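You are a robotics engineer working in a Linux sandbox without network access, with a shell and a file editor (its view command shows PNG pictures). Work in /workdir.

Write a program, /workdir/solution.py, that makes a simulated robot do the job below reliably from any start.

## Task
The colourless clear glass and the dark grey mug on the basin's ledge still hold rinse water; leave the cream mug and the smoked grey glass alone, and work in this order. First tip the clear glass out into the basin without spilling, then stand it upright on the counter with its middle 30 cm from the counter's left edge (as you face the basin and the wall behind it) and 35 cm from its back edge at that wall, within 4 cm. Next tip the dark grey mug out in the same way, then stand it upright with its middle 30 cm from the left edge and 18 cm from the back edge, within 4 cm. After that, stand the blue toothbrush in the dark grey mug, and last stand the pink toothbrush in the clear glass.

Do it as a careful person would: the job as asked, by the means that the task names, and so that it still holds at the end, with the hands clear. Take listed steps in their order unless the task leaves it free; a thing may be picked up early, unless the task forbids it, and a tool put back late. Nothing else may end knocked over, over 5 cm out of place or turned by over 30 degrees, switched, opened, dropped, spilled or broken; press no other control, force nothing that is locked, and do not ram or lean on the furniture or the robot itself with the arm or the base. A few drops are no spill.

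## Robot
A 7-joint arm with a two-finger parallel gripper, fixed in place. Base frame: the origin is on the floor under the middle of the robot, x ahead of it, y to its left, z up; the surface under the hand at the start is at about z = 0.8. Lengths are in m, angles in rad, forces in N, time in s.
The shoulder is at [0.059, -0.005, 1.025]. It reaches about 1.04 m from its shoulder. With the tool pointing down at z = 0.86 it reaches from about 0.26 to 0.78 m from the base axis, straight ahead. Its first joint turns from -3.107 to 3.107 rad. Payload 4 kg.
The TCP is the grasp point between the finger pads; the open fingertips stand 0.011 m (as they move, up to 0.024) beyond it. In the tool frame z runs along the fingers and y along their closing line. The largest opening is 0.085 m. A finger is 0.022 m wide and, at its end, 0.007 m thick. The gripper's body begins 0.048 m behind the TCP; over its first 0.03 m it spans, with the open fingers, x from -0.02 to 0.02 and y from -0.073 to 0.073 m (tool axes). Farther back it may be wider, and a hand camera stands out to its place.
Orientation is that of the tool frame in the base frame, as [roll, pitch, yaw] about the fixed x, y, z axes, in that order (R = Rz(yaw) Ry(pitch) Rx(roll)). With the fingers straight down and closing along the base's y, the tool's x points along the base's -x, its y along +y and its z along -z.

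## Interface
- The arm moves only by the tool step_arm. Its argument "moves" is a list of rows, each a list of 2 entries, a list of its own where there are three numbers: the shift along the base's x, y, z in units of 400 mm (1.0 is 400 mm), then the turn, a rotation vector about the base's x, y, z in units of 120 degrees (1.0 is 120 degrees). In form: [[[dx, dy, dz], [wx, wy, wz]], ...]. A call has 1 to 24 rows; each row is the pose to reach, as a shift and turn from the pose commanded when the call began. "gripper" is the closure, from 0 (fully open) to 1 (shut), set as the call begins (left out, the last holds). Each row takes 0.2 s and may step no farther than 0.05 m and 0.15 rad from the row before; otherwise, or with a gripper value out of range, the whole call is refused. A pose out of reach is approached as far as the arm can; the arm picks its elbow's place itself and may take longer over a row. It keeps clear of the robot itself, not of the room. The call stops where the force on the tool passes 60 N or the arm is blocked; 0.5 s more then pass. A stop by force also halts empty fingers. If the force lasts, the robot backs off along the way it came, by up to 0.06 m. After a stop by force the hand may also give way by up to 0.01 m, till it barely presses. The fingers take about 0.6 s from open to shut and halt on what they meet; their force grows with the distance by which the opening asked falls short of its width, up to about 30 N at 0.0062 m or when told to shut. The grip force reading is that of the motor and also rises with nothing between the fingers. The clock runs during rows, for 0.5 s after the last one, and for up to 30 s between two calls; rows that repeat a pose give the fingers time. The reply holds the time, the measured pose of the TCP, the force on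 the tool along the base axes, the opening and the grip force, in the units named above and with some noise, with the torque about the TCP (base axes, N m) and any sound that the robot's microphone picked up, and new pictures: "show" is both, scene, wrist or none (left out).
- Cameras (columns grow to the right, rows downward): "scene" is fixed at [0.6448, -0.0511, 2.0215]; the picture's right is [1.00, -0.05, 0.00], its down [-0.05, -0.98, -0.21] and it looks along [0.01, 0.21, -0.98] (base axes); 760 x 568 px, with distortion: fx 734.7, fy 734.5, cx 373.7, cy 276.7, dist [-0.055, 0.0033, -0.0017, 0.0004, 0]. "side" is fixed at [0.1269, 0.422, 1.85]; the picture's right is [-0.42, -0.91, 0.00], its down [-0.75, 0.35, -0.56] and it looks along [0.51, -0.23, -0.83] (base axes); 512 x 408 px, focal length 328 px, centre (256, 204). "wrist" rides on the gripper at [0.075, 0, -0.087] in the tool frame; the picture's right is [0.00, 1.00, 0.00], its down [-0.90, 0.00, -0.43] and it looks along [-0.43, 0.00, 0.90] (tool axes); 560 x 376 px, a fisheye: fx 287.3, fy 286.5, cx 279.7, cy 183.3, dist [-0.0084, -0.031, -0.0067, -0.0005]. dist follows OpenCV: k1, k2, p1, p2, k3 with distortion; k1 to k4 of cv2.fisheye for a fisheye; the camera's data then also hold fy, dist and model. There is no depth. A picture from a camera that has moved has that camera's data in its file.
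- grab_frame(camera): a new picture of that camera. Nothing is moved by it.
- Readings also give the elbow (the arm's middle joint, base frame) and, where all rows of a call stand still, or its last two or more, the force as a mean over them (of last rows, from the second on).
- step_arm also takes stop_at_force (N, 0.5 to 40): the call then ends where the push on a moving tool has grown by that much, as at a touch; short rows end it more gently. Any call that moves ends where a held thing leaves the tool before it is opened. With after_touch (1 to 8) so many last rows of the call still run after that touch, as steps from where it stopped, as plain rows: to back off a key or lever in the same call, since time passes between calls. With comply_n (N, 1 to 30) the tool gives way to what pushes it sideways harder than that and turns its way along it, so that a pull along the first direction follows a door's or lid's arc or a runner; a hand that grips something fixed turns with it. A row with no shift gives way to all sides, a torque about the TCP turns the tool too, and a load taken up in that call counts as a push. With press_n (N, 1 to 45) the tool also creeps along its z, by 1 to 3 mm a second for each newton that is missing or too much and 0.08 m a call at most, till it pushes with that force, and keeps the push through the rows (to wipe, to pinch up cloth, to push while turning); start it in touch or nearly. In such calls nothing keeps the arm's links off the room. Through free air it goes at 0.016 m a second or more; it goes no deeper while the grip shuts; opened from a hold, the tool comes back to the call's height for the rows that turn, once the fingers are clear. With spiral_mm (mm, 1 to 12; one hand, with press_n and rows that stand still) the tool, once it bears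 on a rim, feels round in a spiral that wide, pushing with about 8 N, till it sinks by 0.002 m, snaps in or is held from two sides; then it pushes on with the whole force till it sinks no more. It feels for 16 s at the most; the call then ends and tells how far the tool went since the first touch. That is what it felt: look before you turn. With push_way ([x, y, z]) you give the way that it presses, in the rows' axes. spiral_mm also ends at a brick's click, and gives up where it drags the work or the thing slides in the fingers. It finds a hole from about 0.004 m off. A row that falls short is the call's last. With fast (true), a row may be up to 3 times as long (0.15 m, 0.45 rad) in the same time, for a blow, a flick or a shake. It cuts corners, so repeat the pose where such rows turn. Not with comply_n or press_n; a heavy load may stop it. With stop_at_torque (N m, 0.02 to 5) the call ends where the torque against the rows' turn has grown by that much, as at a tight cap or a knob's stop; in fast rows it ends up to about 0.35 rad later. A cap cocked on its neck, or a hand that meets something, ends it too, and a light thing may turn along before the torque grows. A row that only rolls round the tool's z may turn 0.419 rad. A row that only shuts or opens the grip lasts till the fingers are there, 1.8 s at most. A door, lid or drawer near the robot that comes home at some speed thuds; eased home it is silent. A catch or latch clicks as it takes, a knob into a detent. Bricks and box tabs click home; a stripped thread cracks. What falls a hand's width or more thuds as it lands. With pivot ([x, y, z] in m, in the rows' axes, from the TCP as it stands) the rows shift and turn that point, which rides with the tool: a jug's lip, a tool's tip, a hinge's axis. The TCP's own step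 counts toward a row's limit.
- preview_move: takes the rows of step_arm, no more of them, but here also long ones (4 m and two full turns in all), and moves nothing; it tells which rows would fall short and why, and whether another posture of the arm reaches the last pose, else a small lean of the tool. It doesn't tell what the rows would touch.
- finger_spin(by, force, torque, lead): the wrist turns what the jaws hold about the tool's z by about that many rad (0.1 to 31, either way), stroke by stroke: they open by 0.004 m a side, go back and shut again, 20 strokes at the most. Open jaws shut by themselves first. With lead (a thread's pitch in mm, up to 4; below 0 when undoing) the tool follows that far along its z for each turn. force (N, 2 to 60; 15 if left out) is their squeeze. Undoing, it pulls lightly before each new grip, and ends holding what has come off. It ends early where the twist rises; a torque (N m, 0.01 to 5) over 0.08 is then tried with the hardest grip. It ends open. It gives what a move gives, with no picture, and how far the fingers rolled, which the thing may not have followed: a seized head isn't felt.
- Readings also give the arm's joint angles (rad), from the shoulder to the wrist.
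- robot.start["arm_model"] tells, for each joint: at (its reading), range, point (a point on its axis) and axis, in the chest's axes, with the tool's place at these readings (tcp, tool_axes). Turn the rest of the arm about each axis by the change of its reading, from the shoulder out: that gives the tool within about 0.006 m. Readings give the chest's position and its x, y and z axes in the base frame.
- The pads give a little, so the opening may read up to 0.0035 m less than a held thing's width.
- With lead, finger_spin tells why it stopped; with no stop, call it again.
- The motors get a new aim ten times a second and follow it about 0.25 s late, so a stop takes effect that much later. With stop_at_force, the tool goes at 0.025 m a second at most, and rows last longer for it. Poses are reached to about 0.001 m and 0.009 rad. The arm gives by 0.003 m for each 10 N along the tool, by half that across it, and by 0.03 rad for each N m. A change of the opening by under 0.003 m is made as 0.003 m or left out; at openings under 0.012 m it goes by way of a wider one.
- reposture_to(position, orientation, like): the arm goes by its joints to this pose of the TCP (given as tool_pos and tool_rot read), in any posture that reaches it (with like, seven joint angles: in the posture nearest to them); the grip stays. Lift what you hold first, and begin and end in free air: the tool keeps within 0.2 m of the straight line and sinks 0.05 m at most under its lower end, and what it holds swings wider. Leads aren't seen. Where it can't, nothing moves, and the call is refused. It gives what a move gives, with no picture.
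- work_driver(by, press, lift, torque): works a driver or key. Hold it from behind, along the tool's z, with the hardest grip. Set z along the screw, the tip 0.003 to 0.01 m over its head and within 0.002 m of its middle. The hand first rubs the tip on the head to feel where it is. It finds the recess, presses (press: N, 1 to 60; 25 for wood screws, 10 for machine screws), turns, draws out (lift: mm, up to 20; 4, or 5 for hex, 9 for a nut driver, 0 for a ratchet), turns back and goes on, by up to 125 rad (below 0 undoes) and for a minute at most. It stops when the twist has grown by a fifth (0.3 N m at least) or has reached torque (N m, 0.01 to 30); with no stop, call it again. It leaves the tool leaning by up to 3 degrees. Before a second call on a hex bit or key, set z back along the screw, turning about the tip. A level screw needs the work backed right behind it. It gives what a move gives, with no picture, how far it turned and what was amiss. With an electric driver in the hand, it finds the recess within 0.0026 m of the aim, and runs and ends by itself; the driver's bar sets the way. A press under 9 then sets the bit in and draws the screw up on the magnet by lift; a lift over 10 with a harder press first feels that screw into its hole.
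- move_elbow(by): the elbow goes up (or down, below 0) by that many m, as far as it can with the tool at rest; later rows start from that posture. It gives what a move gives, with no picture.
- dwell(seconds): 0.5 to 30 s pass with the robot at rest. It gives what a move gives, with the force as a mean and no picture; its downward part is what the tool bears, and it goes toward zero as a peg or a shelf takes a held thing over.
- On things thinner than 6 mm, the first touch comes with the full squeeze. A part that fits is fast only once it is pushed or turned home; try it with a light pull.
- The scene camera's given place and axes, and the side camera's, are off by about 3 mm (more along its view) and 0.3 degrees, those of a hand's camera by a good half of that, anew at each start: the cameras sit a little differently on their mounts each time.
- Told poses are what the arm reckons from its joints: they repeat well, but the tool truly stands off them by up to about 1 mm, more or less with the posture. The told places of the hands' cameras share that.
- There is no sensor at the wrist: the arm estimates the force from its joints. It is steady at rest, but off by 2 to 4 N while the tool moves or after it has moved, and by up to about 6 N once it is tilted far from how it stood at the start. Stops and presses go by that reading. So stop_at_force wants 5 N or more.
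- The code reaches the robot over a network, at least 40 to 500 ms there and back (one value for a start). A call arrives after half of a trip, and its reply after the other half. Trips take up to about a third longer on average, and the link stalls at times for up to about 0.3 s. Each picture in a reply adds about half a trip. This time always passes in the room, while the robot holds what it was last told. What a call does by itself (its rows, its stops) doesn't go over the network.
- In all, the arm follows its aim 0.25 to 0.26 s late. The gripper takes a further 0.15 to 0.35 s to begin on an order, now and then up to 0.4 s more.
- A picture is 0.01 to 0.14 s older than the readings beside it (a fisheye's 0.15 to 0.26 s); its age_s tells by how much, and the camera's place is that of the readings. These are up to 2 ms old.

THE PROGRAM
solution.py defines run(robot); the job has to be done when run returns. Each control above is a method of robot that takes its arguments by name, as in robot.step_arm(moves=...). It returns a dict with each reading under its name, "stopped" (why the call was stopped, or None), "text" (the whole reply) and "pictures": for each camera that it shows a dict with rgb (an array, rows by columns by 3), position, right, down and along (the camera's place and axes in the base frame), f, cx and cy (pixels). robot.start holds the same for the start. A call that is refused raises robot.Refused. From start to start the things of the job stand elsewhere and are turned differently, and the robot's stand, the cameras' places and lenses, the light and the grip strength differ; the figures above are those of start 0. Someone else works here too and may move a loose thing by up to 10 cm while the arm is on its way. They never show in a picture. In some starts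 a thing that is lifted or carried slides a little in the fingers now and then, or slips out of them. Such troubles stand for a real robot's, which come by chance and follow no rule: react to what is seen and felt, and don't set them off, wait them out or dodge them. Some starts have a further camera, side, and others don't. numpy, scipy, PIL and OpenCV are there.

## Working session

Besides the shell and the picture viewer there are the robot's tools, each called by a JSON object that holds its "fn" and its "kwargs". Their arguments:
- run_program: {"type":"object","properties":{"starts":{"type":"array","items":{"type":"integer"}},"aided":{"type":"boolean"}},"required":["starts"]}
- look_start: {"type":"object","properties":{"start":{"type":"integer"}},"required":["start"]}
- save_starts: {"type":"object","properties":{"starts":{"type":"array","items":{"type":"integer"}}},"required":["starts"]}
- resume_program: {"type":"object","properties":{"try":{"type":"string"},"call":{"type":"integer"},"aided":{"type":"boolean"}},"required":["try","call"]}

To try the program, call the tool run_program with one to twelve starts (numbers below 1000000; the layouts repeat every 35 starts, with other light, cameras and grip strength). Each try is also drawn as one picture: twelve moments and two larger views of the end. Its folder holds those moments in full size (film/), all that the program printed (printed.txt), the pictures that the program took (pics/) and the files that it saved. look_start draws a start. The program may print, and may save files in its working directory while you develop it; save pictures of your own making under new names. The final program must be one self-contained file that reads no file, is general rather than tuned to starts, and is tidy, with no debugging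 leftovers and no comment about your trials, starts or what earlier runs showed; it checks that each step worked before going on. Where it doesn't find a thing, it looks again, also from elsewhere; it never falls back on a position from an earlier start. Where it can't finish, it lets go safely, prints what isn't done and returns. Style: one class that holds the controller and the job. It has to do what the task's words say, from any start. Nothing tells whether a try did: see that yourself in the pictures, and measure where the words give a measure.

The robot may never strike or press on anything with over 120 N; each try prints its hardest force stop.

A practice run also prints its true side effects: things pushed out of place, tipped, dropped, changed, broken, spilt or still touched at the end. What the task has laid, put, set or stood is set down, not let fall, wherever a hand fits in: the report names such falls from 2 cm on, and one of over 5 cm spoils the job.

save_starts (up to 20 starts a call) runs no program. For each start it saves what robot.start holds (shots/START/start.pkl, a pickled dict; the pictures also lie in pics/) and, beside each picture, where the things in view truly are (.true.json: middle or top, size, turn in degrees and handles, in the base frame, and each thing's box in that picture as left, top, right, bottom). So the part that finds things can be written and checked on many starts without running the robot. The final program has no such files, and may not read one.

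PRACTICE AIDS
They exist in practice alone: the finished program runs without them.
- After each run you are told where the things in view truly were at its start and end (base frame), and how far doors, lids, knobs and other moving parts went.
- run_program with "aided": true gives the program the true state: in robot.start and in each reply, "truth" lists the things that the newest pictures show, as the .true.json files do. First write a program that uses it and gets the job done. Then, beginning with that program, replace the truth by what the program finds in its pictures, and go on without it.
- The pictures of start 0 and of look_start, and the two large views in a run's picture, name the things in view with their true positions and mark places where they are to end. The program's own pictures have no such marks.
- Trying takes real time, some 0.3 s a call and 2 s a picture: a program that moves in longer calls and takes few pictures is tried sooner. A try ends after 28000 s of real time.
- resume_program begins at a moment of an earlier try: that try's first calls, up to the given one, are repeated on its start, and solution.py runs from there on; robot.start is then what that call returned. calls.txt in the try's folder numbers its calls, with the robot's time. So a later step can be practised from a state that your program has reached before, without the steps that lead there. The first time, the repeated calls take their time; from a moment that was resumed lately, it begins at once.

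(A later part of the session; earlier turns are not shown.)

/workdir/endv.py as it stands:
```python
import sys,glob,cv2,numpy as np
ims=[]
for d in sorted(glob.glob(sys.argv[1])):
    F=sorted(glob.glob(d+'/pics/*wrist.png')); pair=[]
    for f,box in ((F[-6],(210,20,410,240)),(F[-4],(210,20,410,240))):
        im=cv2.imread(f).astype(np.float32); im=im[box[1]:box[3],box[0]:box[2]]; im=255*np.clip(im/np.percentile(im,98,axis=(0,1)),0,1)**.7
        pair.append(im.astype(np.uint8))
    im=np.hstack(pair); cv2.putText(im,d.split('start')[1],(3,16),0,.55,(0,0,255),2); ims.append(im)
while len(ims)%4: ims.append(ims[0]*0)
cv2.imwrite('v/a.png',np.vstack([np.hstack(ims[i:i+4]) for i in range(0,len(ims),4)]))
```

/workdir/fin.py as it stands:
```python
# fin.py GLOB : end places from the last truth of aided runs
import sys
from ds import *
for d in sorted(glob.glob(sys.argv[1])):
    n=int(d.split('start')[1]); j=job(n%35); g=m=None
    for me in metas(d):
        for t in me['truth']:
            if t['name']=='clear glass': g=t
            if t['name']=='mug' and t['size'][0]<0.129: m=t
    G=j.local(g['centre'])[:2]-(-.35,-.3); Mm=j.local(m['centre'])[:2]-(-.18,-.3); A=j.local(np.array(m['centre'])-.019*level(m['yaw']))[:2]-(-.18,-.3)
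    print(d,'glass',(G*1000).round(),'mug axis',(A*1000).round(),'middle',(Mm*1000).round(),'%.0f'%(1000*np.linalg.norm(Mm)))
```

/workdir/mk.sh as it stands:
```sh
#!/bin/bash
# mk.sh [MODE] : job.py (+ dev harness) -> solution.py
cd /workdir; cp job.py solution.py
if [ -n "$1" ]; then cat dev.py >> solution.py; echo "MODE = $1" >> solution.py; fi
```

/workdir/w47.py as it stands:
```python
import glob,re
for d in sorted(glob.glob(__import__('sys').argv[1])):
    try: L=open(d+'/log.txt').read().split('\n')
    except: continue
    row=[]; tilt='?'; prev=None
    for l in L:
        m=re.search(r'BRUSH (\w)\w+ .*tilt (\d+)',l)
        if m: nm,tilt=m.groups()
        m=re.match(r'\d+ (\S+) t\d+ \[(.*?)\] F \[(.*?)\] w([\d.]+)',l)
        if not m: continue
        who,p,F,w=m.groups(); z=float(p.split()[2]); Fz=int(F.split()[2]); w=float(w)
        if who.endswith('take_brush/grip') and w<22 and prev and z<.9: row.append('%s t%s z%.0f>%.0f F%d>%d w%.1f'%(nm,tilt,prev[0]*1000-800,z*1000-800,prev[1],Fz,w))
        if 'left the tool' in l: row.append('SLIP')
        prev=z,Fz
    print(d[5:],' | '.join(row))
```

```bash
cd /workdir && sed -n 830,1228p job.py
```

```text
        """The poses by which the open hand comes to a cup, from far off to the grip."""
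        cup, ahead = CUPS[name], level(heading)
        grip = foot + cup["grip"] * UP - 0.003 * ahead + aside * level(heading + 90)
        steps = FLAT_WAY if foot[2] > COUNTER + 0.05 else STEEP_WAY
        return [(grip - back * ahead + up * UP, attitude(heading, cup["pitch"])) for back, up in steps]

    def best_side(self, name, foot, asides=(0.0,), failed=()):
        """The room that the hand has at a cup from its best side, that heading, and a side step."""
        natural = self.bearing(foot)
        if name == MUG and foot[2] > COUNTER + 0.05:  # a handle is hard to see against the tap
            natural = np.copysign(45, BASIN_MIDDLE - foot[1])

        def merit(heading, aside):
            way = self.cup_way(name, foot, heading, aside)[2:]
            room = min(*self.clearance(way, OPEN, without=name, loaded=False), self.spare_reach(way[-1]) + 0.008, 0.012)
            return (room - 5e-5 * abs(heading - natural) - 0.3 * abs(aside)
                    - 0.004 * sum(abs(heading - other) < 7 for other in failed))
        return max((merit(heading, aside), heading, aside)
                   for heading in range(-45, 46, 3) for aside in asides)

    def choose_spots(self):
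        """Stand the cups a little off their goals only if the hand needs that to pass the glass."""
        known = self.cups

        def spots(offset):
            return {GLASS: CUPS[GLASS]["goal"] + offset, MUG: CUPS[MUG]["goal"] - offset * (0, 1, 0)}

        def merit(offset):
            self.cups = {GLASS: spots(offset)[GLASS]}
            return self.best_side(MUG, spots(offset)[MUG])[0] - 0.2 * np.linalg.norm(offset)

        self.spots = spots(max((length * level(heading) for length in (0, 0.007, 0.014, 0.02)
                                for heading in range(90, 271, 30)), key=merit))
        self.cups = known

    def take_cup(self, name, failed):
        """Grip a cup from the side, looking at it again on the way in; notes a heading that fails."""
        cup, foot = CUPS[name], self.cups[name]
        width = 2 * np.interp(cup["grip"], cup["heights"], cup["radii"])
        slack = (OPEN - width) / 2 - 0.003
        _, heading, aside = self.best_side(name, foot, (0.0, -0.4 * slack, 0.4 * slack), failed)
        way = self.cup_way(name, foot, heading, aside)
        failed.append(heading)
        self.grip(OPEN)
        if name not in self.emptied:  # from over the basin, in a posture that leaves the wrist room to pour
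            self.swing((np.r_[POUR_SPOT, LEDGE + 0.08], attitude(self.pour_heading(), 15)), for_cup=True)
        if not self.swing(way[0], for_cup=True):
            return False
        for index in (1, 2):
            self.glide(way[index])
            seen = self.see_cup(name, [self.look()], foot)
            if seen is None or np.linalg.norm(seen - foot) > 0.015:
                break
            foot, way = seen, self.cup_way(name, seen, heading, aside)
        else:
            if self.glide(*way[2:], stride=0.005, stop_at_force=9):
                self.grip(0)
                if abs(self.opening() - width) < 0.007:
                    position, rotation = self.pose()
                    self.held = name
                    self.load = (foot - position) @ rotation * (1, 0, 1), UP @ rotation
                    if name == MUG:
                        self.handle = 0 if self.handle is None else self.handle - heading
                    failed.pop()
                    return True
                self.grip(OPEN)
        self.glide(*[pose for pose in way[:0:-1] if pose[0][2] > self.pose()[0][2]], way[0], stride=0.012)
        return False

    def carry(self, *poses, **options):
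        """Move with a cup in the hand, and make sure that it is still there."""
        reached = self.glide(*poses, **options)
        if self.opening() < 0.045:
            name, self.held = self.held, None
            raise RuntimeError(f"the {name} slipped out of the fingers")
        if not reached:
            raise RuntimeError(f"the arm was stopped while it carried the {self.held}")

    def lift_cup(self):
        """Lift the held cup above the basin's rim; from the ledge, away from the tap and the wall."""
        position, rotation = self.pose()
        if position[2] < LEDGE:
            self.carry((position + (LEDGE - COUNTER + 0.04) * UP, rotation), stride=0.015)
        else:
            away = np.array([0, np.sign(position[1] - BASIN_MIDDLE), 0])
            self.carry((position + (-0.008, 0, 0.01) + 0.005 * away, rotation),
                       (position + (-0.03, 0, 0.018) + 0.022 * away, rotation), stride=0.004)

    def pour_heading(self):
        return np.clip(self.bearing(np.r_[POUR_SPOT, 0]), -10, 10)

    def tip_out(self):
        """Roll the held cup over, its mouth low over the basin, let it drain and roll it back."""
        foot, axis = self.load
        cup = CUPS[self.held]
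        mouth = foot + cup["heights"][-1] * axis
        way = []
        for share in np.linspace(0, 1, 23):
            rotation = attitude(self.pour_heading(), cup["pitch"] + share * (18 - cup["pitch"]), 135 * share)
            way.append((np.r_[POUR_SPOT, LEDGE + 0.115 - 0.057 * share] - rotation @ mouth, rotation))
        self.carry(way[0], stride=0.02)
        self.carry(*way[1:], stride=0.04)
        self.command("dwell", seconds=2)
        self.emptied.add(self.held)
        self.carry(*way[-2::-1], (way[0][0] + 0.03 * UP, way[0][1]), stride=0.04)

    def rolling_way(self, spot, heading, rotation):
        """How far the held cup leans, and the TCP's way that rolls it from its foot's edge onto a spot."""
        foot, axis = (rotation @ vector for vector in self.load)
        ahead, left = level(heading), level(heading + 90)
        lean = np.degrees(np.arctan2(axis @ ahead, axis[2]))
        edge = np.sign(lean) * CUPS[self.held]["radii"][0] * ahead
        hinge = 0.012 * rotation[:, 0]
        arm = turn(left, -lean) @ (hinge - foot) - edge
        return lean, np.array([spot + edge + turn(left, angle) @ arm - hinge for angle in np.linspace(lean, 0, 5)])

    def stand_cup(self):
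        """Stand the held cup on its spot, righting it there if it hangs askew, and draw the hand away."""
        name, spot = self.held, self.spots[self.held]
        heading = self.best_side(name, spot)[1]
        way = self.cup_way(name, spot, heading)
        position, rotation = way[-1]
        self.see_held_cup()
        above = position + (LEDGE - COUNTER + 0.055) * UP, rotation
        self.swing(above, for_cup=True)
        self.carry(above)
        for _ in range(4):
            lean, rolling = self.rolling_way(spot, heading, rotation)
            self.carry((rolling[0] + 0.025 * UP, rotation), stride=0.02)
            self.touch_down((rolling[0], rotation), beyond=0.02)
            if abs(lean) > ASKEW:
                self.shift(*(rolling[1:] - rolling[0]), stride=0.003, press_n=10, push_way=[0, 0, -1])
            self.see_held_cup()
            if abs(self.rolling_way(spot, heading, rotation)[0]) < ASKEW:
                break
        self.grip(OPEN)
        self.held, self.cups[name] = None, spot
        if name == MUG:
            self.handle += heading
        self.shift(*[pose[0] - position for pose in way[-2:0:-1]], stride=0.012)

    def cup_in_place(self, name):
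        """Whether a cup's middle is at its goal; the mug's both with and without its handle."""
        offsets = [self.cups[name] - CUPS[name]["goal"]]
        if name == MUG and self.handle is not None:
            offsets.append(offsets[0] + HANDLE_REACH / 2 * level(self.handle))
        return np.linalg.norm(offsets, axis=1).max() < 0.034

    def settle_cup(self, name):
        """Tip a cup out if it holds water and stand it on its spot, until it is seen to stand there."""
        failed = []
        for _ in range(7):
            self.find_cup(name)
            if name in self.emptied and self.cup_in_place(name):
                return
            self.checked = False
            if self.take_cup(name, failed):
                self.lift_cup()
                if name not in self.emptied:
                    self.tip_out()
                self.stand_cup()
        raise RuntimeError(f"the {name} does not stand on its spot")

    # ------------------------------------------------------------------ brushes

    def brush_grips(self, name):
        """Ways to pinch a brush that leave the hand room, the best first, as (pose, by the neck).

        On the counter, the thin neck is held well only by upright fingers whose tips touch the counter.
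        """
        middle, direction = self.brushes[name]
        standing = direction[2] > STANDING
        down = unit(direction * direction[2] - UP)
        shut = self.hand_balls(0.01)
        grips = []
        for along, lean, roll, side in itertools.product(
                (0.032, 0.02, 0.044, 0.055, -0.01, -0.03, -0.05, -0.065, 0.075),
                (0, 12, -12, 24, -24, 36, -36, 48, -48), (0, 10, -10, 20, -20), (1, -1)):
            across = np.cross(down, direction)
            rotation = (turn(direction, roll) @ turn(across, -lean)
                        @ np.c_[side * direction, side * across, down])
            position = middle + along * direction - (self.fingertip(0.01) - 0.009) * rotation[:, 2]
            lowest = (position[2] + shut[:, :3] @ rotation[2] - shut[:, 3]).min()
            position = position + max(COUNTER - 0.002 - lowest, 0) / rotation[2, 2] * rotation[:, 2]
            way = [(position - back * rotation[:, 2], rotation) for back in (0, 0.02, 0.05, 0.09)]
            room = self.clearance(way, NARROW, without=name).min()
            by_neck = (side == 1 and NECK[0] < along < NECK[1] and roll == 0
                       and (-13 < lean < 25 if standing else lean == 0))
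            if room > 0.002 and self.spare_reach((position + 0.1 * standing * UP, rotation)) > 0:
                cost = (max(0.015 - room, 0) / 0.01 + abs(lean) / 40 + abs(roll) / 12
                        + (abs(along - 0.032) / 0.04 if by_neck else 2.5 + (along > SLEEVE[1])))
                grips.append((cost, way[0], by_neck))
        return [grip[1:] for grip in sorted(grips, key=lambda grip: grip[0])]

    def holds_brush(self):
        if self.held and not 0.004 < self.opening() < 0.022:
            self.brushes[self.held] = self.pose()[0] * (1, 1, 0) + COUNTER * UP, level(0)
            self.held = None
        return self.held is not None

    def take_brush(self, name, skip):
        """Pinch a brush, passing over the first ways; True if it is then held by the neck."""
        grips = (grip for grip in self.brush_grips(name) if self.postures(grip[0]))
        (position, rotation), by_neck = next(itertools.islice(grips, skip, None), ((None, None), None))
        if position is None:
            raise RuntimeError(f"there is no room for the hand at the {name}")
        inward = rotation[:, 2]
        self.grip(NARROW)
        if not (self.swing((position - 0.09 * inward + 0.06 * UP, rotation))
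                and self.glide((position - 0.06 * inward, rotation), stride=0.02)
                and not self.brush_has_moved(name)):
            return False
        self.glide((position - 0.03 * inward, rotation), stride=0.015)
        self.glide((position, rotation), stride=0.004, stop_at_force=7)
        if np.linalg.norm(self.pose()[0] - position) > 0.005:
            return False
        self.grip(0)
        middle, direction = self.brushes[name]
        flat = np.array([1, 0, 1])
        self.held = name
        self.load = (middle - self.pose()[0]) @ rotation * flat, unit(direction @ rotation * flat)
        if not self.holds_brush():
            self.grip(NARROW)
            return False
        return by_neck

    def move_brush_clear(self):
        """Draw the held brush to where there is room round its neck, over the cups if need be; lay it down."""
        name, (position, rotation) = self.held, self.pose()
        middle, direction = self.brushes[name]
        spots = self.spots.values()

        def merit(rise, offset):
            corners = [(position + corner, rotation) for corner in (0.01 * UP, rise * UP, rise * UP + offset, offset)]
            way = [pose for start, end in zip(corners, corners[1:]) for pose in self.line(start, end, 0.015)]
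            along = middle + offset + np.linspace(-BRUSH_END, BRUSH_END, 9)[:, None] * direction
            inside = min((along[:, 0] - COUNTER_FRONT).min(), -along[:, 1].max() - 0.06)
            room = min(self.room_distance(along[5:8] + 0.08 * UP, without=name).min(), inside,
                       min(np.linalg.norm(along - spot, axis=1).min() for spot in spots), 0.1)
            return (room + 10 * min(self.clearance(way, self.opening()).min() - 0.004, 0)
                    - 0.1 * np.linalg.norm(offset) - 0.7 * rise)

        moves = [(rise, length * level(heading)) for rise in (0.012, 0.11)
                 for length in (0.05, 0.09, 0.13, 0.17, 0.23) for heading in range(0, 360, 15)]
        rise, offset = max(moves, key=lambda move: merit(*move))
        self.shift(rise * UP, rise * UP + offset, stride=0.012)
        self.lay_brush_down()

    def lay_brush_down(self):
        if self.holds_brush():
            position, rotation = self.pose()
            balls = self.hand_balls(self.opening())
            lowest = (position[2] + balls[:, :3] @ rotation[2] - balls[:, 3]).min()
            self.touch_down((position + (COUNTER - lowest - 0.002) * UP, rotation), beyond=0.001)
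            position, rotation = self.pose()
            self.brushes[self.held] = position + rotation @ self.load[0], rotation @ self.load[1]
            self.held = None
        self.grip(NARROW)

    def brush_pose(self, butt, heading, lean):
        """The tool's pose that puts the held brush's butt at a point, leaning along a heading."""
        middle, direction = self.load
        rotation = attitude(heading, lean - np.degrees(np.arctan2(direction[2], direction[0])))
        return butt - rotation @ (middle - BRUSH_END * direction), rotation

    def lift_brush(self, rise):
        """Raise the held brush, edging away from whatever is near."""
        position, rotation = self.pose()
        asides = [np.zeros(3)] + [0.3 * rise * level(heading) for heading in range(0, 360, 45)]
        ways = [self.line((position, rotation), (position + rise * UP + aside, rotation), 0.012) for aside in asides]
        return self.follow(max(ways, key=lambda way: np.minimum(self.clearance(way, self.opening()), 0.025).mean()))

    def put_brush_in(self, home):
        """Carry the held brush round the basin to a cup and stand it in there, head up."""
        name, foot = self.held, self.cups[home]
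        heading = self.bearing(foot)
        ahead, left = level(heading), level(heading + 90)
        front = np.array([BASIN_FRONT - 0.14, foot[1], COUNTER + 0.08]), self.brush_pose(foot, heading, 90)[1]
        butt = foot - 0.195 * ahead + 0.052 * left + 0.15 * UP  # clear of the glass even if the brush slides
        before = self.brush_pose(butt, self.bearing(butt), 45)
        lifted = self.shift(0.1 * UP, stride=0.012) if self.brushes[name][1][2] > STANDING else self.lift_brush(0.055)
        if lifted and not self.joint_way(front):  # hemmed in, so turn it above the cups and the basin
            lifted = self.lift_brush(0.1)
        if not (lifted and self.swing(front) and self.swing(before) and self.holds_brush()) or self.brush_has_slid():
            return
        if self.see_cup(home, [self.look()], foot) is None or not self.cup_in_place(home):
            return
        foot, rim, lean = self.cups[home], CUPS[home]["heights"][-1], 25
        above, entry, rest = (self.brush_pose(foot + offset, heading, lean) for offset in (
            (rim + 0.035) * UP, (rim + 0.012) * UP, (CUP_FLOOR + 0.004) * UP - 0.015 * ahead))
        if (not self.glide(above) or self.cup_has_moved(home) or self.brush_has_slid()
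                or not self.glide(entry, stride=0.01)):
            return
        self.glide(rest, stride=0.005, stop_at_force=6)
        position, rotation = self.pose()
        if position[2] < rest[0][2] + 0.015 and not self.cup_has_moved(home) and self.holds_brush():
            self.brushes[name] = position + rotation @ self.load[0], rotation @ self.load[1]
            self.grip(NARROW)
            self.held = None
            self.shift(-0.05 * rotation[:, 2], -0.09 * rotation[:, 2] + 0.06 * UP, stride=0.015)

    def put_brush_back(self):
        """Lay a brush that is still held down on the open counter."""
        if self.holds_brush():
            (position, rotation), (middle, direction) = self.pose(), self.load
            butt = position + rotation @ (middle - BRUSH_END * direction)
            self.shift(max(LEDGE + 0.035 - butt[2], 0) * UP)
            spots = [np.array([BASIN_FRONT - back, y, COUNTER + 0.06])
                     for back in (0.11, 0.17) for y in (-0.2, -0.3, -0.4, -0.5)]
            poses = [(spot, self.brush_pose(spot, self.bearing(spot), 90)[1]) for spot in spots]
            poses.sort(key=lambda pose: -self.clearance([(pose[0] - 0.035 * UP, pose[1])], self.opening())[0])
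            if not any(self.swing(pose) for pose in poses if self.is_handy(pose)):
                raise RuntimeError(f"there is no way to lay the {self.held} down")
            self.lay_brush_down()

    def brush_in_place(self, name):
        if name not in self.brushes or HOMES[name] not in self.cups:
            return False
        middle, direction = self.brushes[name]
        x, y, z = middle + np.mean(SLEEVE) * direction - self.cups[HOMES[name]]
        return np.hypot(x, y) < 0.035 and 0.03 < z < 0.1 and direction[2] > 0.5

    def settle_brush(self, name):
        """Put a brush into its cup, until it is seen to stand there."""
        home, misses = HOMES[name], 0
        for _ in range(10):
            self.find_brush(name)
            if self.brush_in_place(name):
                return
            self.checked = False
            by_neck = self.take_brush(name, skip=2 * (misses // 2))
            misses = 0 if self.held else misses + 1
            if by_neck:
                self.put_brush_in(home)
            elif self.held:
                self.move_brush_clear()
            brought_back = self.holds_brush()
            self.let_go()
            if brought_back:
                self.settle_cup(home)
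        raise RuntimeError(f"the {name} does not stand in the {home}")

    # ------------------------------------------------------------------ the job

    def find_things(self):
        self.locate_vanity()
        for name in HOMES:
            self.find_brush(name)
        self.find_cup(MUG)
        self.choose_spots()

    def check_all(self):
        """Look at everything and put right what has been moved, until nothing needs a touch."""
        for _ in range(4):
            self.checked = True
            for name, home in HOMES.items():
                self.settle_cup(home)
                self.settle_brush(name)
            if self.checked:
                return
        raise RuntimeError("the things do not stay in place")

    def let_go(self):
        """Set down whatever is in the fingers, and lift the hand clear."""
        try:
            if self.held in CUPS:
                self.stand_cup()
            else:
                self.put_brush_back()
        except (RuntimeError, self.robot.Refused):
            if self.held:
                self.touch_down(self.pose(), beyond=0.3)
                self.grip(OPEN)
                self.held = None
        self.rise()

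    def attempt(self, step, *arguments):
        """Do a step, starting it anew after a trouble; False if it cannot be done."""
        for _ in range(3):
            try:
                step(*arguments)
                return True
            except (RuntimeError, self.robot.Refused) as trouble:
                print(f"Trouble: {trouble}")
                self.let_go()
        return False

    def work(self):
        steps = [("find the things", self.find_things)]
        steps += [(f"tip out the {name} and stand it on the counter", self.settle_cup, name) for name in CUPS]
        steps += [(f"stand the {name} in the {home}", self.settle_brush, name) for name, home in HOMES.items()]
        steps += [("check that everything is still in place", self.check_all)]
        while steps and self.attempt(*steps[0][1:]):
            steps.pop(0)
        print("Not done: " + "; ".join(step[0] for step in steps) if steps else "The job is done.")


def run(robot):
    Job(robot).work()
```

```bash
cd /workdir && ./mk.sh Real && tail -5 solution.py && ls runs | tail -15
```

```text
    spy = Spy(robot); job = spy.job = MODE(spy)
    try: job.work()
    except Exception: log(traceback.format_exc()); print(traceback.format_exc()[-400:])
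    log('cpu', time.process_time())
MODE = Real
028_start191532
029_start106
030_start21
031_start1
031_start106
031_start17
031_start18
031_start191532
031_start25
031_start3
031_start50
031_start52
031_start6
031_start87
031_start931399
```

{"fn": "run_program", "kwargs": {"starts": [17,52,87,3,38,18], "aided": true}}

```text
start 17: the program ran to its end; ended at 628 s after 289 calls; force stops 0; side effects: none; picture: runs/032_start17/film.png
truly, at the start (base frame, m): clear glass middle [0.942, 0.091, 0.965], turned 178.0 degrees; basin middle [0.781, -0.1, 0.861], turned -90.0 degrees; left counter top top [0.73, 0.31, 0.8], turned -90.0 degrees; mug middle [0.947, -0.037, 0.966], turned -40.0 degrees; toothbrush middle [0.617, 0.167, 0.808], turned 173.0 degrees; toothbrush middle [0.403, 0.349, 0.808], turned 4.0 degrees
truly, at the end (base frame, m): clear glass middle [0.643, 0.27, 0.843], turned -152.0 degrees; basin middle [0.781, -0.1, 0.861], turned -90.0 degrees; left counter top top [0.73, 0.31, 0.8], turned -90.0 degrees; mug middle [0.835, 0.259, 0.844], turned -41.0 degrees; toothbrush middle [0.847, 0.277, 0.882], turned 20.0 degrees; toothbrush middle [0.667, 0.282, 0.889], turned 27.0 degrees; hairbrush middle [0.526, 0.513, 0.82], turned -42.0 degrees
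truly, parts that move: tap lever turns from 0 (shut) to 24 (open) degrees: -0 at the start, -0 to -0 on the way, -0 at the end; pop-up plug slides from 0 (shut) to 11 (open) mm: -0 at the start, -0 to -0 on the way, -0 at the end; tap heat collar turns from -45 (shut) to 45 (open) degrees: -33 at the start, -33 to -33 on the way, -33 at the end
The job is done.

start 52: the program ran to its end; ended at 422 s after 254 calls; force stops 0; side effects: none; picture: runs/032_start52/film.png
truly, at the start (base frame, m): clear glass middle [0.942, 0.091, 0.965], turned 178.0 degrees; basin middle [0.781, -0.1, 0.861], turned -90.0 degrees; left counter top top [0.73, 0.31, 0.8], turned -90.0 degrees; mug middle [0.947, -0.037, 0.966], turned -40.0 degrees; toothbrush middle [0.617, 0.167, 0.808], turned 173.0 degrees; toothbrush middle [0.403, 0.349, 0.808], turned 4.0 degrees
truly, at the end (base frame, m): clear glass middle [0.648, 0.264, 0.843], turned -158.0 degrees; basin middle [0.781, -0.1, 0.861], turned -90.0 degrees; left counter top top [0.73, 0.31, 0.8], turned -90.0 degrees; mug middle [0.839, 0.266, 0.844], turned -34.0 degrees; toothbrush middle [0.849, 0.283, 0.882], turned 20.0 degrees; toothbrush middle [0.673, 0.274, 0.889], turned 25.0 degrees; hairbrush middle [0.526, 0.513, 0.82], turned -42.0 degrees
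truly, parts that move: tap lever turns from 0 (shut) to 24 (open) degrees: -0 at the start, -0 to -0 on the way, -0 at the end; pop-up plug slides from 0 (shut) to 11 (open) mm: -0 at the start, -0 to -0 on the way, -0 at the end; tap heat collar turns from -45 (shut) to 45 (open) degrees: -33 at the start, -33 to -33 on the way, -33 at the end
The job is done.

start 87: the program ran to its end; ended at 472 s after 292 calls; force stops 0; side effects: none; picture: runs/032_start87/film.png
truly, at the start (base frame, m): clear glass middle [0.942, 0.091, 0.965], turned 178.0 degrees; basin middle [0.781, -0.1, 0.861], turned -90.0 degrees; left counter top top [0.73, 0.31, 0.8], turned -90.0 degrees; mug middle [0.947, -0.037, 0.966], turned -40.0 degrees; toothbrush middle [0.617, 0.167, 0.808], turned 173.0 degrees; toothbrush middle [0.403, 0.349, 0.808], turned 4.0 degrees
truly, at the end (base frame, m): clear glass middle [0.642, 0.269, 0.843], turned -155.0 degrees; basin middle [0.781, -0.1, 0.861], turned -90.0 degrees; left counter top top [0.73, 0.31, 0.8], turned -90.0 degrees; mug middle [0.835, 0.259, 0.844], turned -40.0 degrees; toothbrush middle [0.847, 0.275, 0.882], turned 16.0 degrees; toothbrush middle [0.666, 0.281, 0.889], turned 23.0 degrees; hairbrush middle [0.526, 0.513, 0.82], turned -42.0 degrees; top left vanity drawer middle [0.4, 0.36, 0.678], slid to 0.0 (shut 0.0, open 0.465)
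truly, parts that move: tap lever turns from 0 (shut) to 24 (open) degrees: -0 at the start, -0 to -0 on the way, -0 at the end; top left vanity drawer slides from 0 (shut) to 465 (open) mm: 0 at the start, 0 to 0 on the way, 0 at the end; second left vanity drawer slides from 0 (shut) to 465 (open) mm: 0 at the start, 0 to 0 on the way, 0 at the end; pop-up plug slides from 0 (shut) to 11 (open) mm: -0 at the start, -0 to -0 on the way, -0 at the end; tap heat collar turns from -45 (shut) to 45 (open) degrees: -33 at the start, -33 to -33 on the way, -33 at the end
The job is done.

start 3: the program ran to its end; ended at 491 s after 319 calls; force stops 0; side effects: none; picture: runs/032_start3/film.png
truly, at the start (base frame, m): clear glass middle [0.922, 0.149, 0.965], turned -177.0 degrees; basin middle [0.781, -0.05, 0.861], turned -90.0 degrees; left counter top top [0.73, 0.36, 0.8], turned -90.0 degrees; mug middle [0.947, 0.013, 0.966], turned -40.0 degrees; toothbrush middle [0.624, 0.227, 0.808], turned 18.0 degrees; toothbrush middle [0.431, 0.259, 0.808], turned 70.0 degrees
truly, at the end (base frame, m): clear glass middle [0.628, 0.319, 0.843], turned -151.0 degrees; basin middle [0.781, -0.05, 0.861], turned -90.0 degrees; left counter top top [0.73, 0.36, 0.8], turned -90.0 degrees; mug middle [0.839, 0.311, 0.844], turned -28.0 degrees; toothbrush middle [0.847, 0.331, 0.882], turned 21.0 degrees; toothbrush middle [0.652, 0.333, 0.889], turned 30.0 degrees; hairbrush middle [0.526, 0.563, 0.82], turned -42.0 degrees
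truly, parts that move: tap lever turns from 0 (shut) to 24 (open) degrees: -0 at the start, -0 to -0 on the way, -0 at the end; pop-up plug slides from 0 (shut) to 11 (open) mm: -0 at the start, -0 to -0 on the way, -0 at the end; tap heat collar turns from -45 (shut) to 45 (open) degrees: -33 at the start, -33 to -33 on the way, -33 at the end
The job is done.

start 38: the program ran to its end; ended at 489 s after 280 calls; force stops 0; side effects: none; picture: runs/032_start38/film.png
truly, at the start (base frame, m): clear glass middle [0.922, 0.149, 0.965], turned -177.0 degrees; basin middle [0.781, -0.05, 0.861], turned -90.0 degrees; left counter top top [0.73, 0.36, 0.8], turned -90.0 degrees; mug middle [0.947, 0.013, 0.966], turned -40.0 degrees; toothbrush middle [0.624, 0.227, 0.808], turned 18.0 degrees; toothbrush middle [0.431, 0.259, 0.808], turned 70.0 degrees; towel middle [0.322, -0.35, 0.81], its own corners [[0.232, -0.162, 0.808], [0.192, -0.523, 0.809], [0.432, -0.531, 0.805], [0.431, -0.166, 0.804]], 46% lying open
truly, at the end (base frame, m): clear glass middle [0.642, 0.31, 0.843], turned -160.0 degrees; basin middle [0.781, -0.05, 0.861], turned -90.0 degrees; left counter top top [0.73, 0.36, 0.8], turned -90.0 degrees; mug middle [0.84, 0.321, 0.844], turned -32.0 degrees; toothbrush middle [0.851, 0.337, 0.882], turned 24.0 degrees; toothbrush middle [0.666, 0.322, 0.889], turned 28.0 degrees; hairbrush middle [0.526, 0.563, 0.82], turned -42.0 degrees
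truly, parts that move: tap lever turns from 0 (shut) to 24 (open) degrees: -0 at the start, -0 to -0 on the way, -0 at the end; pop-up plug slides from 0 (shut) to 11 (open) mm: -0 at the start, -0 to -0 on the way, -0 at the end; tap heat collar turns from -45 (shut) to 45 (open) degrees: -33 at the start, -33 to -33 on the way, -33 at the end
The job is done.

start 18: the program ran to its end; ended at 458 s after 282 calls; force stops 0; side effects: none; picture: runs/032_start18/film.png
truly, at the start (base frame, m): clear glass middle [0.937, 0.063, 0.965], turned -90.0 degrees; basin middle [0.781, -0.1, 0.861], turned -90.0 degrees; left counter top top [0.73, 0.31, 0.8], turned -90.0 degrees; mug middle [0.947, -0.037, 0.966], turned -40.0 degrees; toothbrush middle [0.488, 0.11, 0.808], turned -10.0 degrees; toothbrush middle [0.399, 0.275, 0.808], turned 105.0 degrees
truly, at the end (base frame, m): clear glass middle [0.647, 0.268, 0.843], turned -39.0 degrees; basin middle [0.781, -0.1, 0.861], turned -90.0 degrees; left counter top top [0.73, 0.31, 0.8], turned -90.0 degrees; mug middle [0.835, 0.27, 0.844], turned -37.0 degrees; toothbrush middle [0.846, 0.289, 0.882], turned 21.0 degrees; toothbrush middle [0.67, 0.281, 0.889], turned 27.0 degrees; hairbrush middle [0.526, 0.513, 0.82], turned -42.0 degrees
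truly, parts that move: tap lever turns from 0 (shut) to 24 (open) degrees: -0 at the start, -0 to -0 on the way, -0 at the end; pop-up plug slides from 0 (shut) to 11 (open) mm: -0 at the start, -0 to -0 on the way, -0 at the end; tap heat collar turns from -45 (shut) to 45 (open) degrees: -33 at the start, -33 to -33 on the way, -33 at the end
The job is done.
```

```bash
cd /workdir && python fin.py 'runs/032_*'; python w47.py 'runs/032_*' | head -60; python endv.py 'runs/032_*'; cat lg.py; for s in 17 52 87 3 38 18; do echo $s; cat runs/032_start$s/printed.txt | head; done
```

```text
runs/032_start17 glass [-7. -0.] mug axis [1. 1.] middle [ 15. -11.] 19
runs/032_start18 glass [-3. -2.] mug axis [-0. 11.] middle [15. -0.] 15
runs/032_start3 glass [-22.  -1.] mug axis [ 2. -0.] middle [19. -9.] 21
runs/032_start38 glass [ -8. -10.] mug axis [ 4. 11.] middle [20.  1.] 20
runs/032_start52 glass [-2. -6.] mug axis [3. 7.] middle [19. -4.] 19
runs/032_start87 glass [-8. -1.] mug axis [0. 1.] middle [ 15. -11.] 19
032_start17 b t0 z25>26 F2>3 w12.7 | b t11 z24>24 F3>4 w9.6 | SLIP | b t0 z24>24 F2>1 w9.6 | SLIP | b t11 z24>24 F0>3 w9.6 | p t0 z24>24 F3>3 w9.6
032_start18 b t0 z25>25 F4>5 w13.7 | b t0 z24>25 F3>2 w9.7 | SLIP | b t0 z24>25 F7>7 w9.7 | p t0 z25>25 F3>4 w9.4
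032_start3 b t0 z26>26 F5>7 w14.3 | b t0 z24>24 F3>3 w15.1 | b t0 z24>24 F1>2 w9.6 | SLIP | b t11 z24>24 F0>5 w9.6 | SLIP | b t11 z24>24 F1>2 w10.9 | p t11 z24>24 F2>2 w9.6
032_start38 b t0 z24>24 F2>3 w14.5 | b t0 z23>23 F1>2 w14.8 | b t0 z23>24 F2>0 w9.6 | p t0 z23>24 F0>1 w9.6 | SLIP | p t11 z23>24 F0>2 w9.6
032_start52 b t0 z26>26 F2>4 w12.8 | b t0 z24>25 F2>5 w10.0 | p t0 z24>24 F1>3 w9.2
032_start87 b t0 z25>26 F2>4 w12.8 | b t11 z24>24 F2>3 w9.5 | p t0 z24>24 F3>2 w0.0 | p t0 z24>24 F2>4 w9.5 | SLIP | p t11 z24>24 F2>4 w9.5
# lg.py RUN first last : compact log between call numbers
import sys,re
a,b=int(sys.argv[2]),int(sys.argv[3]); n=0
for l in open(sys.argv[1]+'/log.txt'):
    m=re.match(r'(\d+) ',l)
    if m: n=int(m.group(1))
    if a<=n<=b and 'arrived' not in l:
        if 'pic wrist' in l: print('pic',n,end=' '); continue
        l=re.sub(r' q \[.*?\] ez\S+','',l.rstrip()); l=re.sub(r'\s+',' ',l); print(l[:150])
17
The job is done.
52
The job is done.
87
The job is done.
3
The job is done.
38
The job is done.
18
The job is done.
```

View /workdir/v/a.png

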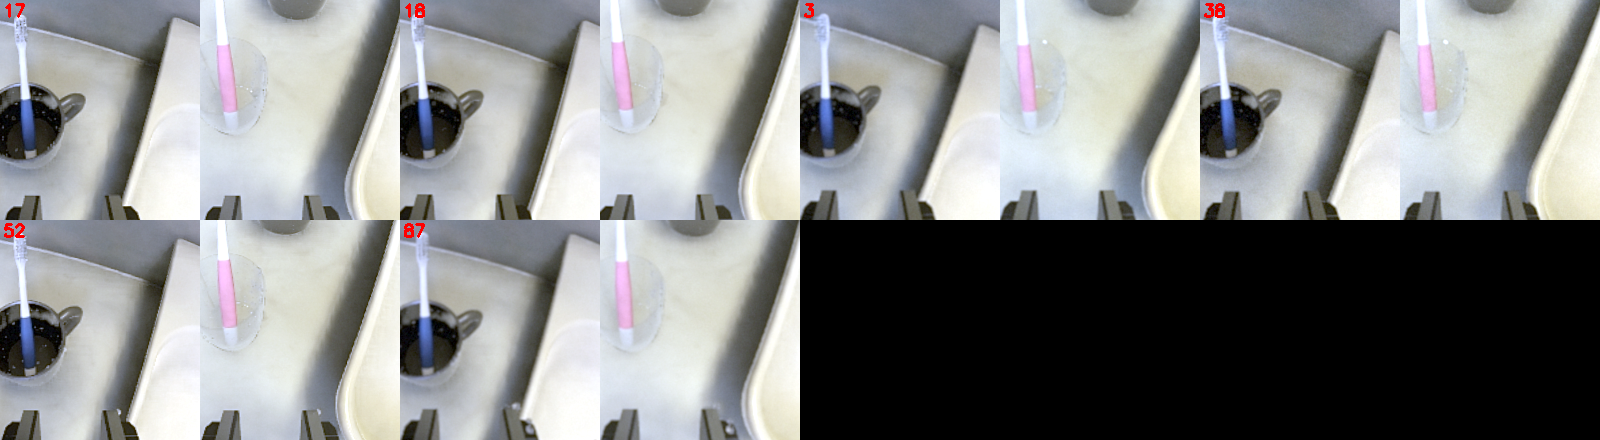

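```bash
cd /workdir && cat w47.py; cat dev.py | head -90; python w47.py 'runs/031_*'; python w47.py 'runs/020_*'; python w47.py 'runs/019_*'; python w47.py 'runs/018_*'
```

```text
import glob,re
for d in sorted(glob.glob(__import__('sys').argv[1])):
    try: L=open(d+'/log.txt').read().split('\n')
    except: continue
    row=[]; tilt='?'; prev=None
    for l in L:
        m=re.search(r'BRUSH (\w)\w+ .*tilt (\d+)',l)
        if m: nm,tilt=m.groups()
        m=re.match(r'\d+ (\S+) t\d+ \[(.*?)\] F \[(.*?)\] w([\d.]+)',l)
        if not m: continue
        who,p,F,w=m.groups(); z=float(p.split()[2]); Fz=int(F.split()[2]); w=float(w)
        if who.endswith('take_brush/grip') and w<22 and prev and z<.9: row.append('%s t%s z%.0f>%.0f F%d>%d w%.1f'%(nm,tilt,prev[0]*1000-800,z*1000-800,prev[1],Fz,w))
        if 'left the tool' in l: row.append('SLIP')
        prev=z,Fz
    print(d[5:],' | '.join(row))


# ===================== practice harness =====================
np.set_printoptions(precision=4, suppress=True, linewidth=220)
LOG = open('log.txt', 'w')
def log(*a):
    LOG.write(' '.join(str(x) for x in a) + '\n'); LOG.flush()
import sys, traceback, time, pickle
META = open('meta.pkl', 'wb')
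class Spy:
    def __init__(s, r): s.r = r; s.start = r.start; s.Refused = r.Refused; s.truth = r.start.get('truth', []); s.n = 0; s.job = None
    def __getattr__(s, name):
        def f(**k):
            s.n += 1
            who = [fr.name for fr in traceback.extract_stack()[:-1] if fr.name not in ('command', 'follow', 'hop', '<genexpr>', 'f', 'run', 'work', '<module>', '_run_code', '_run_module_as_main', 'settle_brush', 'attempt', 'look', 'swing', '<listcomp>')][-3:]
            try: r = getattr(s.r, name)(**k)
            except s.Refused as e:
                log(s.n, who, name, 'REFUSED', str(e)[:150]); raise
            if name == 'grab_frame':
                s.truth = r.get('truth', []); log(s.n, '/'.join(who), 'pic', k['camera'])
                pickle.dump(dict(n=s.n, who=who, camera=k['camera'], pos=r['pictures'][k['camera']]['position'], truth=s.truth, state={a: s.job.state[a] for a in ('tool_pos', 'tool_rot', 'grip_width', 'joint angles')}, held=s.job.held, load=s.job.load, origin=s.job.origin, axes=s.job.axes, cups=dict(s.job.cups), brushes=dict(s.job.brushes)), META); META.flush()
                return r
            if name == 'dwell' and k['seconds'] == 0.5: return r
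            extra = [x[:90] for x in r['text'].split('\n') if not x.startswith(('time_s', 'tool_', 'wrist_f', 'ft_t', 'grip_w', 'grasp_f', 'joint', 'elbow', 'chest', 'mean'))]
            log(s.n, '/'.join(who), 't%.0f' % r['time_s'], np.round(s.job.local(r['tool_pos']), 3), 'F', np.round(r['wrist_force']).astype(int), 'w%.1f' % (1000 * r['grip_width']), 'q', np.round(r['joint angles'], 1), 'ez%.2f' % r['elbow'][2], extra or '')
            return r
        return f
class Aided(Job):
    def true_frame(self):
        b = [t for t in self.robot.start['truth'] if t['name'] == 'basin'][0]
        self.yaw = b['yaw'] + 90; V = turn(UP, self.yaw)
        return np.array([b['centre'][0], b['centre'][1], 0]) + V @ [0.219, 0.67, 0], V
    def true_cup(self, name):
        c = []
        for t in self.robot.truth:
            p = np.array(t.get('centre', [0, 0, 0]))
            if t['name'] == 'clear glass' == name: c.append(self.local([p[0], p[1], t['foot_top_z'][0]]))
            if t['name'] == 'mug' and name != 'clear glass' and t['size'][0] < 0.129:
                p = p - 0.019 * level(t['yaw']); p = self.local([p[0], p[1], t['foot_top_z'][0]])
                if p[1] > -0.66: c.append(p); self.true_handle = (t['yaw'] - self.yaw + 180) % 360 - 180
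        return c[0] if c else None
    def true_brush(self, name):
        B = [t for t in self.robot.truth if t['name'] == 'toothbrush']
        out = []
        for t in B:
            m = self.local(t['centre']); h = self.local(t['handles'][0]); d = unit(m - h); self.raw = (m, h)
            if t['tilt'] < 3: d = level(t['yaw'] - self.yaw); m = m * (1, 1, 0) + 0.8045 * UP
            out.append((m, d))
        if len(out) == 2: return out[name != 'blue toothbrush']
        if len(out) == 1:
            o = [n for n in HOMES if n != name][0]
            if o in self.brushes and np.linalg.norm(self.brushes[o][0] - out[0][0]) < 0.03: return None
            return out[0]
class Real(Aided):
    tries = 0
    "the real program; logs what it sees beside the truth (if there is one)"
    def truly(self, f):
        if not self.robot.start.get('truth'): return None
        keep = self.origin, self.axes
        try: return f()
        finally: self.origin, self.axes = keep
    def locate_vanity(self):
        super().locate_vanity()
        if self.robot.start.get('truth'):
            O, V = self.true_frame(); c = np.array([-.3, -.45, 0])
            log('   VANITY err', ((self.origin + self.axes @ c - O - V @ c) @ V * 1000)[:2].round(1), 'deg %.2f' % np.degrees(np.arctan2(*(V.T @ self.axes)[1::-1, 0])), 'cam', (self.camera_offset * 1000).round(1))
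    def cup_fits(self, name, views, near, within):
        f = super().cup_fits(name, views, near, within); who = sys._getframe(1).f_code.co_name
        if who == 'is_clear_glass': self.rival = max([sc for _, sc in f], default=0)
        else: self.fits = sorted(f, key=lambda x: -x[1])[:3]
        if who == 'cup_has_moved': log('   MOVED?', ' '.join('%.2f@%.0f' % (sc, 1000 * np.linalg.norm(p - near)) for p, sc in self.fits))
        return f
    def see_cup(self, name, views, near, within=0.12):
        self.fits = []; self.rival = 0; r = super().see_cup(name, views, near, within)
        t = self.true_cup(name) if self.robot.truth else None
        e = lambda p: '?' if t is None else '%.0f' % (1000 * np.linalg.norm((p - t)[:2]))
        log('   CUP', name.split()[-1], sys._getframe(1).f_code.co_name, len(views), 'NONE' if r is None else '%s err %s' % (r.round(3), e(r)), '| fits', ' '.join('%.2f@%s' % (sc, e(p)) for p, sc in self.fits), 'rival %.2f' % self.rival if self.rival else '')
        return r
    def see_handle(self, views):
        super().see_handle(views); log('   HANDLE', self.handle, getattr(self, 'true_handle', None))
    def brush_score(self, *a):
        sc = super().brush_score(*a); self.sc.append(round(float(sc), 2)); return sc
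    def nearest_brush(self, p):
        B = [t for t in self.robot.truth if t['name'] == 'toothbrush']
        if not B: return None
        t = min(B, key=lambda t: np.linalg.norm(self.local(t['centre']) - p)); m, h = self.local(t['centre']), self.local(t['handles'][0])
        return m, unit(m - h), t['tilt']
    def see_brush(self, name, views):
        self.sc = []; r = super().see_brush(name, views); o = 'NONE'
        if r:
031_start1 b t0 z24>24 F3>3 w11.8 | p t0 z24>24 F1>3 w9.6
031_start106 b t0 z24>25 F2>3 w11.9 | p t0 z24>24 F5>5 w9.6 | p t0 z24>24 F2>3 w9.6
031_start17 b t0 z26>27 F4>6 w9.3 | SLIP | b t11 z24>24 F1>2 w9.6 | p t0 z24>24 F3>4 w9.6
031_start18 b t0 z25>25 F5>5 w13.7 | b t11 z25>25 F3>4 w9.7 | p t0 z25>25 F2>2 w9.7
031_start191532 b t0 z23>24 F1>1 w14.0 | b t0 z23>23 F1>1 w9.5 | p t0 z23>24 F0>1 w9.5
031_start25 b t0 z26>26 F4>4 w14.5 | SLIP | b t0 z23>24 F3>4 w9.5 | p t0 z24>24 F1>1 w9.5
031_start3 b t0 z26>26 F5>6 w14.3 | b t11 z24>24 F3>4 w15.1 | b t0 z24>24 F1>2 w0.0 | b t11 z24>24 F3>2 w9.6 | SLIP | b t0 z26>27 F3>6 w12.5 | SLIP | b t0 z24>24 F1>5 w9.6 | p t0 z24>24 F0>3 w9.6
031_start50 b t0 z24>24 F2>3 w9.9 | p t0 z24>24 F1>2 w9.6
031_start52 b t0 z26>27 F4>5 w9.6 | p t0 z24>25 F3>6 w9.6
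031_start6 b t0 z24>24 F4>6 w0.0 | b t0 z26>27 F7>9 w14.4 | b t0 z24>24 F2>4 w9.6 | SLIP | b t0 z24>24 F1>3 w9.6 | p t0 z24>24 F2>3 w9.6 | SLIP | p t0 z24>24 F1>6 w9.6
031_start87 b t0 z26>27 F1>3 w9.5 | p t0 z24>24 F2>2 w9.5
031_start931399 b t0 z24>24 F2>3 w9.9 | p t0 z24>24 F0>1 w9.1
020_start106 b t0 z27>31 F2>6 w0.0 | b t11 z26>27 F2>1 w8.4 | p t0 z25>26 F1>1 w9.6 | SLIP | p t0 z25>25 F2>2 w9.6
020_start108 b t0 z26>26 F0>1 w14.4 | b t0 z27>26 F0>-1 w10.4 | p t0 z24>25 F1>1 w9.7
020_start39 b t0 z25>26 F2>2 w9.6 | SLIP | b t84 z26>25 F0>0 w7.1 | p t0 z25>25 F0>0 w9.6
020_start50 b t0 z25>25 F2>2 w9.6 | b t0 z25>26 F1>1 w9.6 | p t0 z25>25 F3>3 w9.6
020_start56 b t0 z26>26 F2>2 w9.7 | p t0 z26>26 F2>2 w9.7
020_start80 b t0 z26>26 F0>0 w9.5 | p t0 z26>26 F0>0 w9.5
020_start86 b t0 z25>25 F2>3 w9.6 | p t0 z25>25 F2>3 w9.6
020_start87 b t0 z26>27 F0>0 w9.5 | b t0 z26>26 F0>0 w0.0 | b t0 z25>25 F0>0 w9.5 | p t0 z25>25 F1>1 w9.5
019_start45 b t0 z25>25 F0>0 w9.6 | p t0 z25>25 F0>0 w9.6
019_start48 b t0 z27>27 F2>2 w10.8 | p t0 z26>26 F3>3 w9.6
019_start50 b t0 z26>26 F4>4 w0.0 | b t0 z27>27 F2>2 w12.0 | b t0 z26>26 F3>3 w9.6 | p t0 z26>26 F2>2 w9.6 | p t0 z26>26 F3>3 w9.6 | p t11 z25>25 F2>2 w9.6
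019_start51 b t0 z25>26 F0>0 w9.6 | SLIP | b t11 z25>25 F1>1 w9.6 | p t0 z25>24 F0>-1 w9.6
019_start52 b t0 z27>27 F2>1 w9.6 | p t0 z25>25 F3>1 w9.6
019_start53 b t0 z26>26 F0>-1 w13.6 | b t11 z25>25 F1>-1 w9.7 | p t0 z25>25 F-1>-1 w9.7
019_start60 b t0 z26>27 F1>1 w14.4 | b t0 z25>25 F2>1 w9.6 | p t0 z25>25 F2>2 w9.6 | SLIP | p t0 z25>25 F1>2 w9.6
019_start66 b t0 z25>25 F0>0 w9.1 | p t0 z25>26 F-1>-1 w9.7
019_start68 b t0 z25>25 F0>0 w13.6 | b t0 z25>25 F0>-2 w9.6 | p t0 z24>25 F-1>-1 w9.6
019_start71 b t0 z26>26 F1>1 w8.3 | SLIP | b t0 z27>27 F1>1 w7.9 | p t0 z26>26 F0>1 w9.7
019_start73 b t0 z26>26 F-2>-2 w14.1 | b t0 z26>26 F-3>-3 w10.9 | p t0 z25>25 F-1>-1 w9.3
019_start76 b t0 z25>25 F1>1 w14.9 | b t0 z26>26 F1>1 w9.7 | p t0 z26>26 F0>0 w9.7
018_start11 b t0 z27>27 F1>1 w9.2 | p t0 z26>26 F3>3 w9.2
018_start19 b t0 z25>26 F1>0 w9.6 | p t0 z25>25 F1>1 w9.6
018_start20 b t0 z25>25 F-1>-1 w9.7 | p t0 z25>25 F-1>-1 w9.7
018_start21 b t0 z26>26 F0>0 w0.0 | b t11 z25>25 F-1>-1 w9.6 | p t0 z26>25 F0>-1 w9.6
018_start22 b t0 z24>24 F0>0 w9.7 | p t0 z25>25 F0>0 w9.7
018_start23 b t0 z26>26 F0>1 w10.9 | p t0 z25>26 F3>2 w9.6
018_start24 b t0 z25>26 F1>1 w9.6 | p t0 z26>26 F0>0 w9.6
018_start26 b t0 z25>25 F1>0 w9.6 | SLIP | b t0 z27>27 F0>0 w9.6 | SLIP | b t174 z25>26 F0>-1 w9.1 | p t0 z25>26 F0>0 w9.6
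018_start27 b t0 z26>26 F2>2 w9.5 | p t0 z26>26 F2>2 w0.0 | p t0 z26>26 F1>1 w10.0
018_start29 b t0 z25>25 F0>0 w9.9 | p t0 z25>25 F1>1 w9.7
018_start32 b t0 z26>26 F0>0 w9.6 | p t0 z25>25 F0>-1 w9.6 | SLIP | p t11 z25>25 F1>1 w9.6
018_start34 b t0 z25>25 F2>2 w9.5 | p t0 z25>25 F1>1 w9.5
```

```bash
cd /workdir && grep -n "left\|held thing" runs/032_start*/log.txt | cut -c1-220 | head -30
```

```text
runs/032_start17/log.txt:157:166 put_brush_in t405 [-0.564 -0.308  0.916] F [0 0 0] w0.0 q [ 0.6  0.5 -0.   1.7  0.   0.9  0.2] ez1.40 ['stopped: the held thing left the tool; the commanded pose is now the measured one']
runs/032_start17/log.txt:173:183 put_brush_in t437 [-0.56  -0.295  0.88 ] F [0 0 0] w0.0 q [ 0.6  0.6 -0.   1.7  0.   0.9 -0.1] ez1.38 ['stopped: the held thing left the tool; the commanded pose is now the measured one']
runs/032_start18/log.txt:161:169 put_brush_in/lift_brush t306 [-0.572 -0.462  0.879] F [ 1 -1  0] w0.0 q [ 0.3  0.4  0.   2.   0.   0.8 -0.4] ez1.41 ['stopped in row 5: the held thing left the tool; the commanded pose is
runs/032_start3/log.txt:160:171 put_brush_in/lift_brush t294 [-0.598 -0.544  0.879] F [ 2 -1  0] w0.0 q [ 0.2  0.3 -0.   2.1  0.   0.7  0.1] ez1.42 ['stopped in row 5: the held thing left the tool; the commanded pose is 
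runs/032_start3/log.txt:175:188 put_brush_in t316 [-0.563 -0.398  0.881] F [ 2 -2  0] w0.0 q [ 0.5  0.5 -0.   1.8  0.   0.9 -0.2] ez1.40 ['stopped: the held thing left the tool; the commanded pose is now the measured one
runs/032_start38/log.txt:201:212 put_brush_in t391 [-0.574 -0.312  0.879] F [-1  0  0] w0.0 q [ 0.7  0.6 -0.   1.6  0.   0.9 -0.1] ez1.38 ['stopped: the held thing left the tool; the commanded pose is now the measured on
runs/032_start87/log.txt:212:223 put_brush_in/lift_brush t384 [-0.606 -0.165  0.879] F [ 0 -2  0] w0.0 q [ 0.9  0.7  0.   1.5 -0.   1.  -0.8] ez1.36 ['stopped in row 5: the held thing left the tool; the commanded pose is
```

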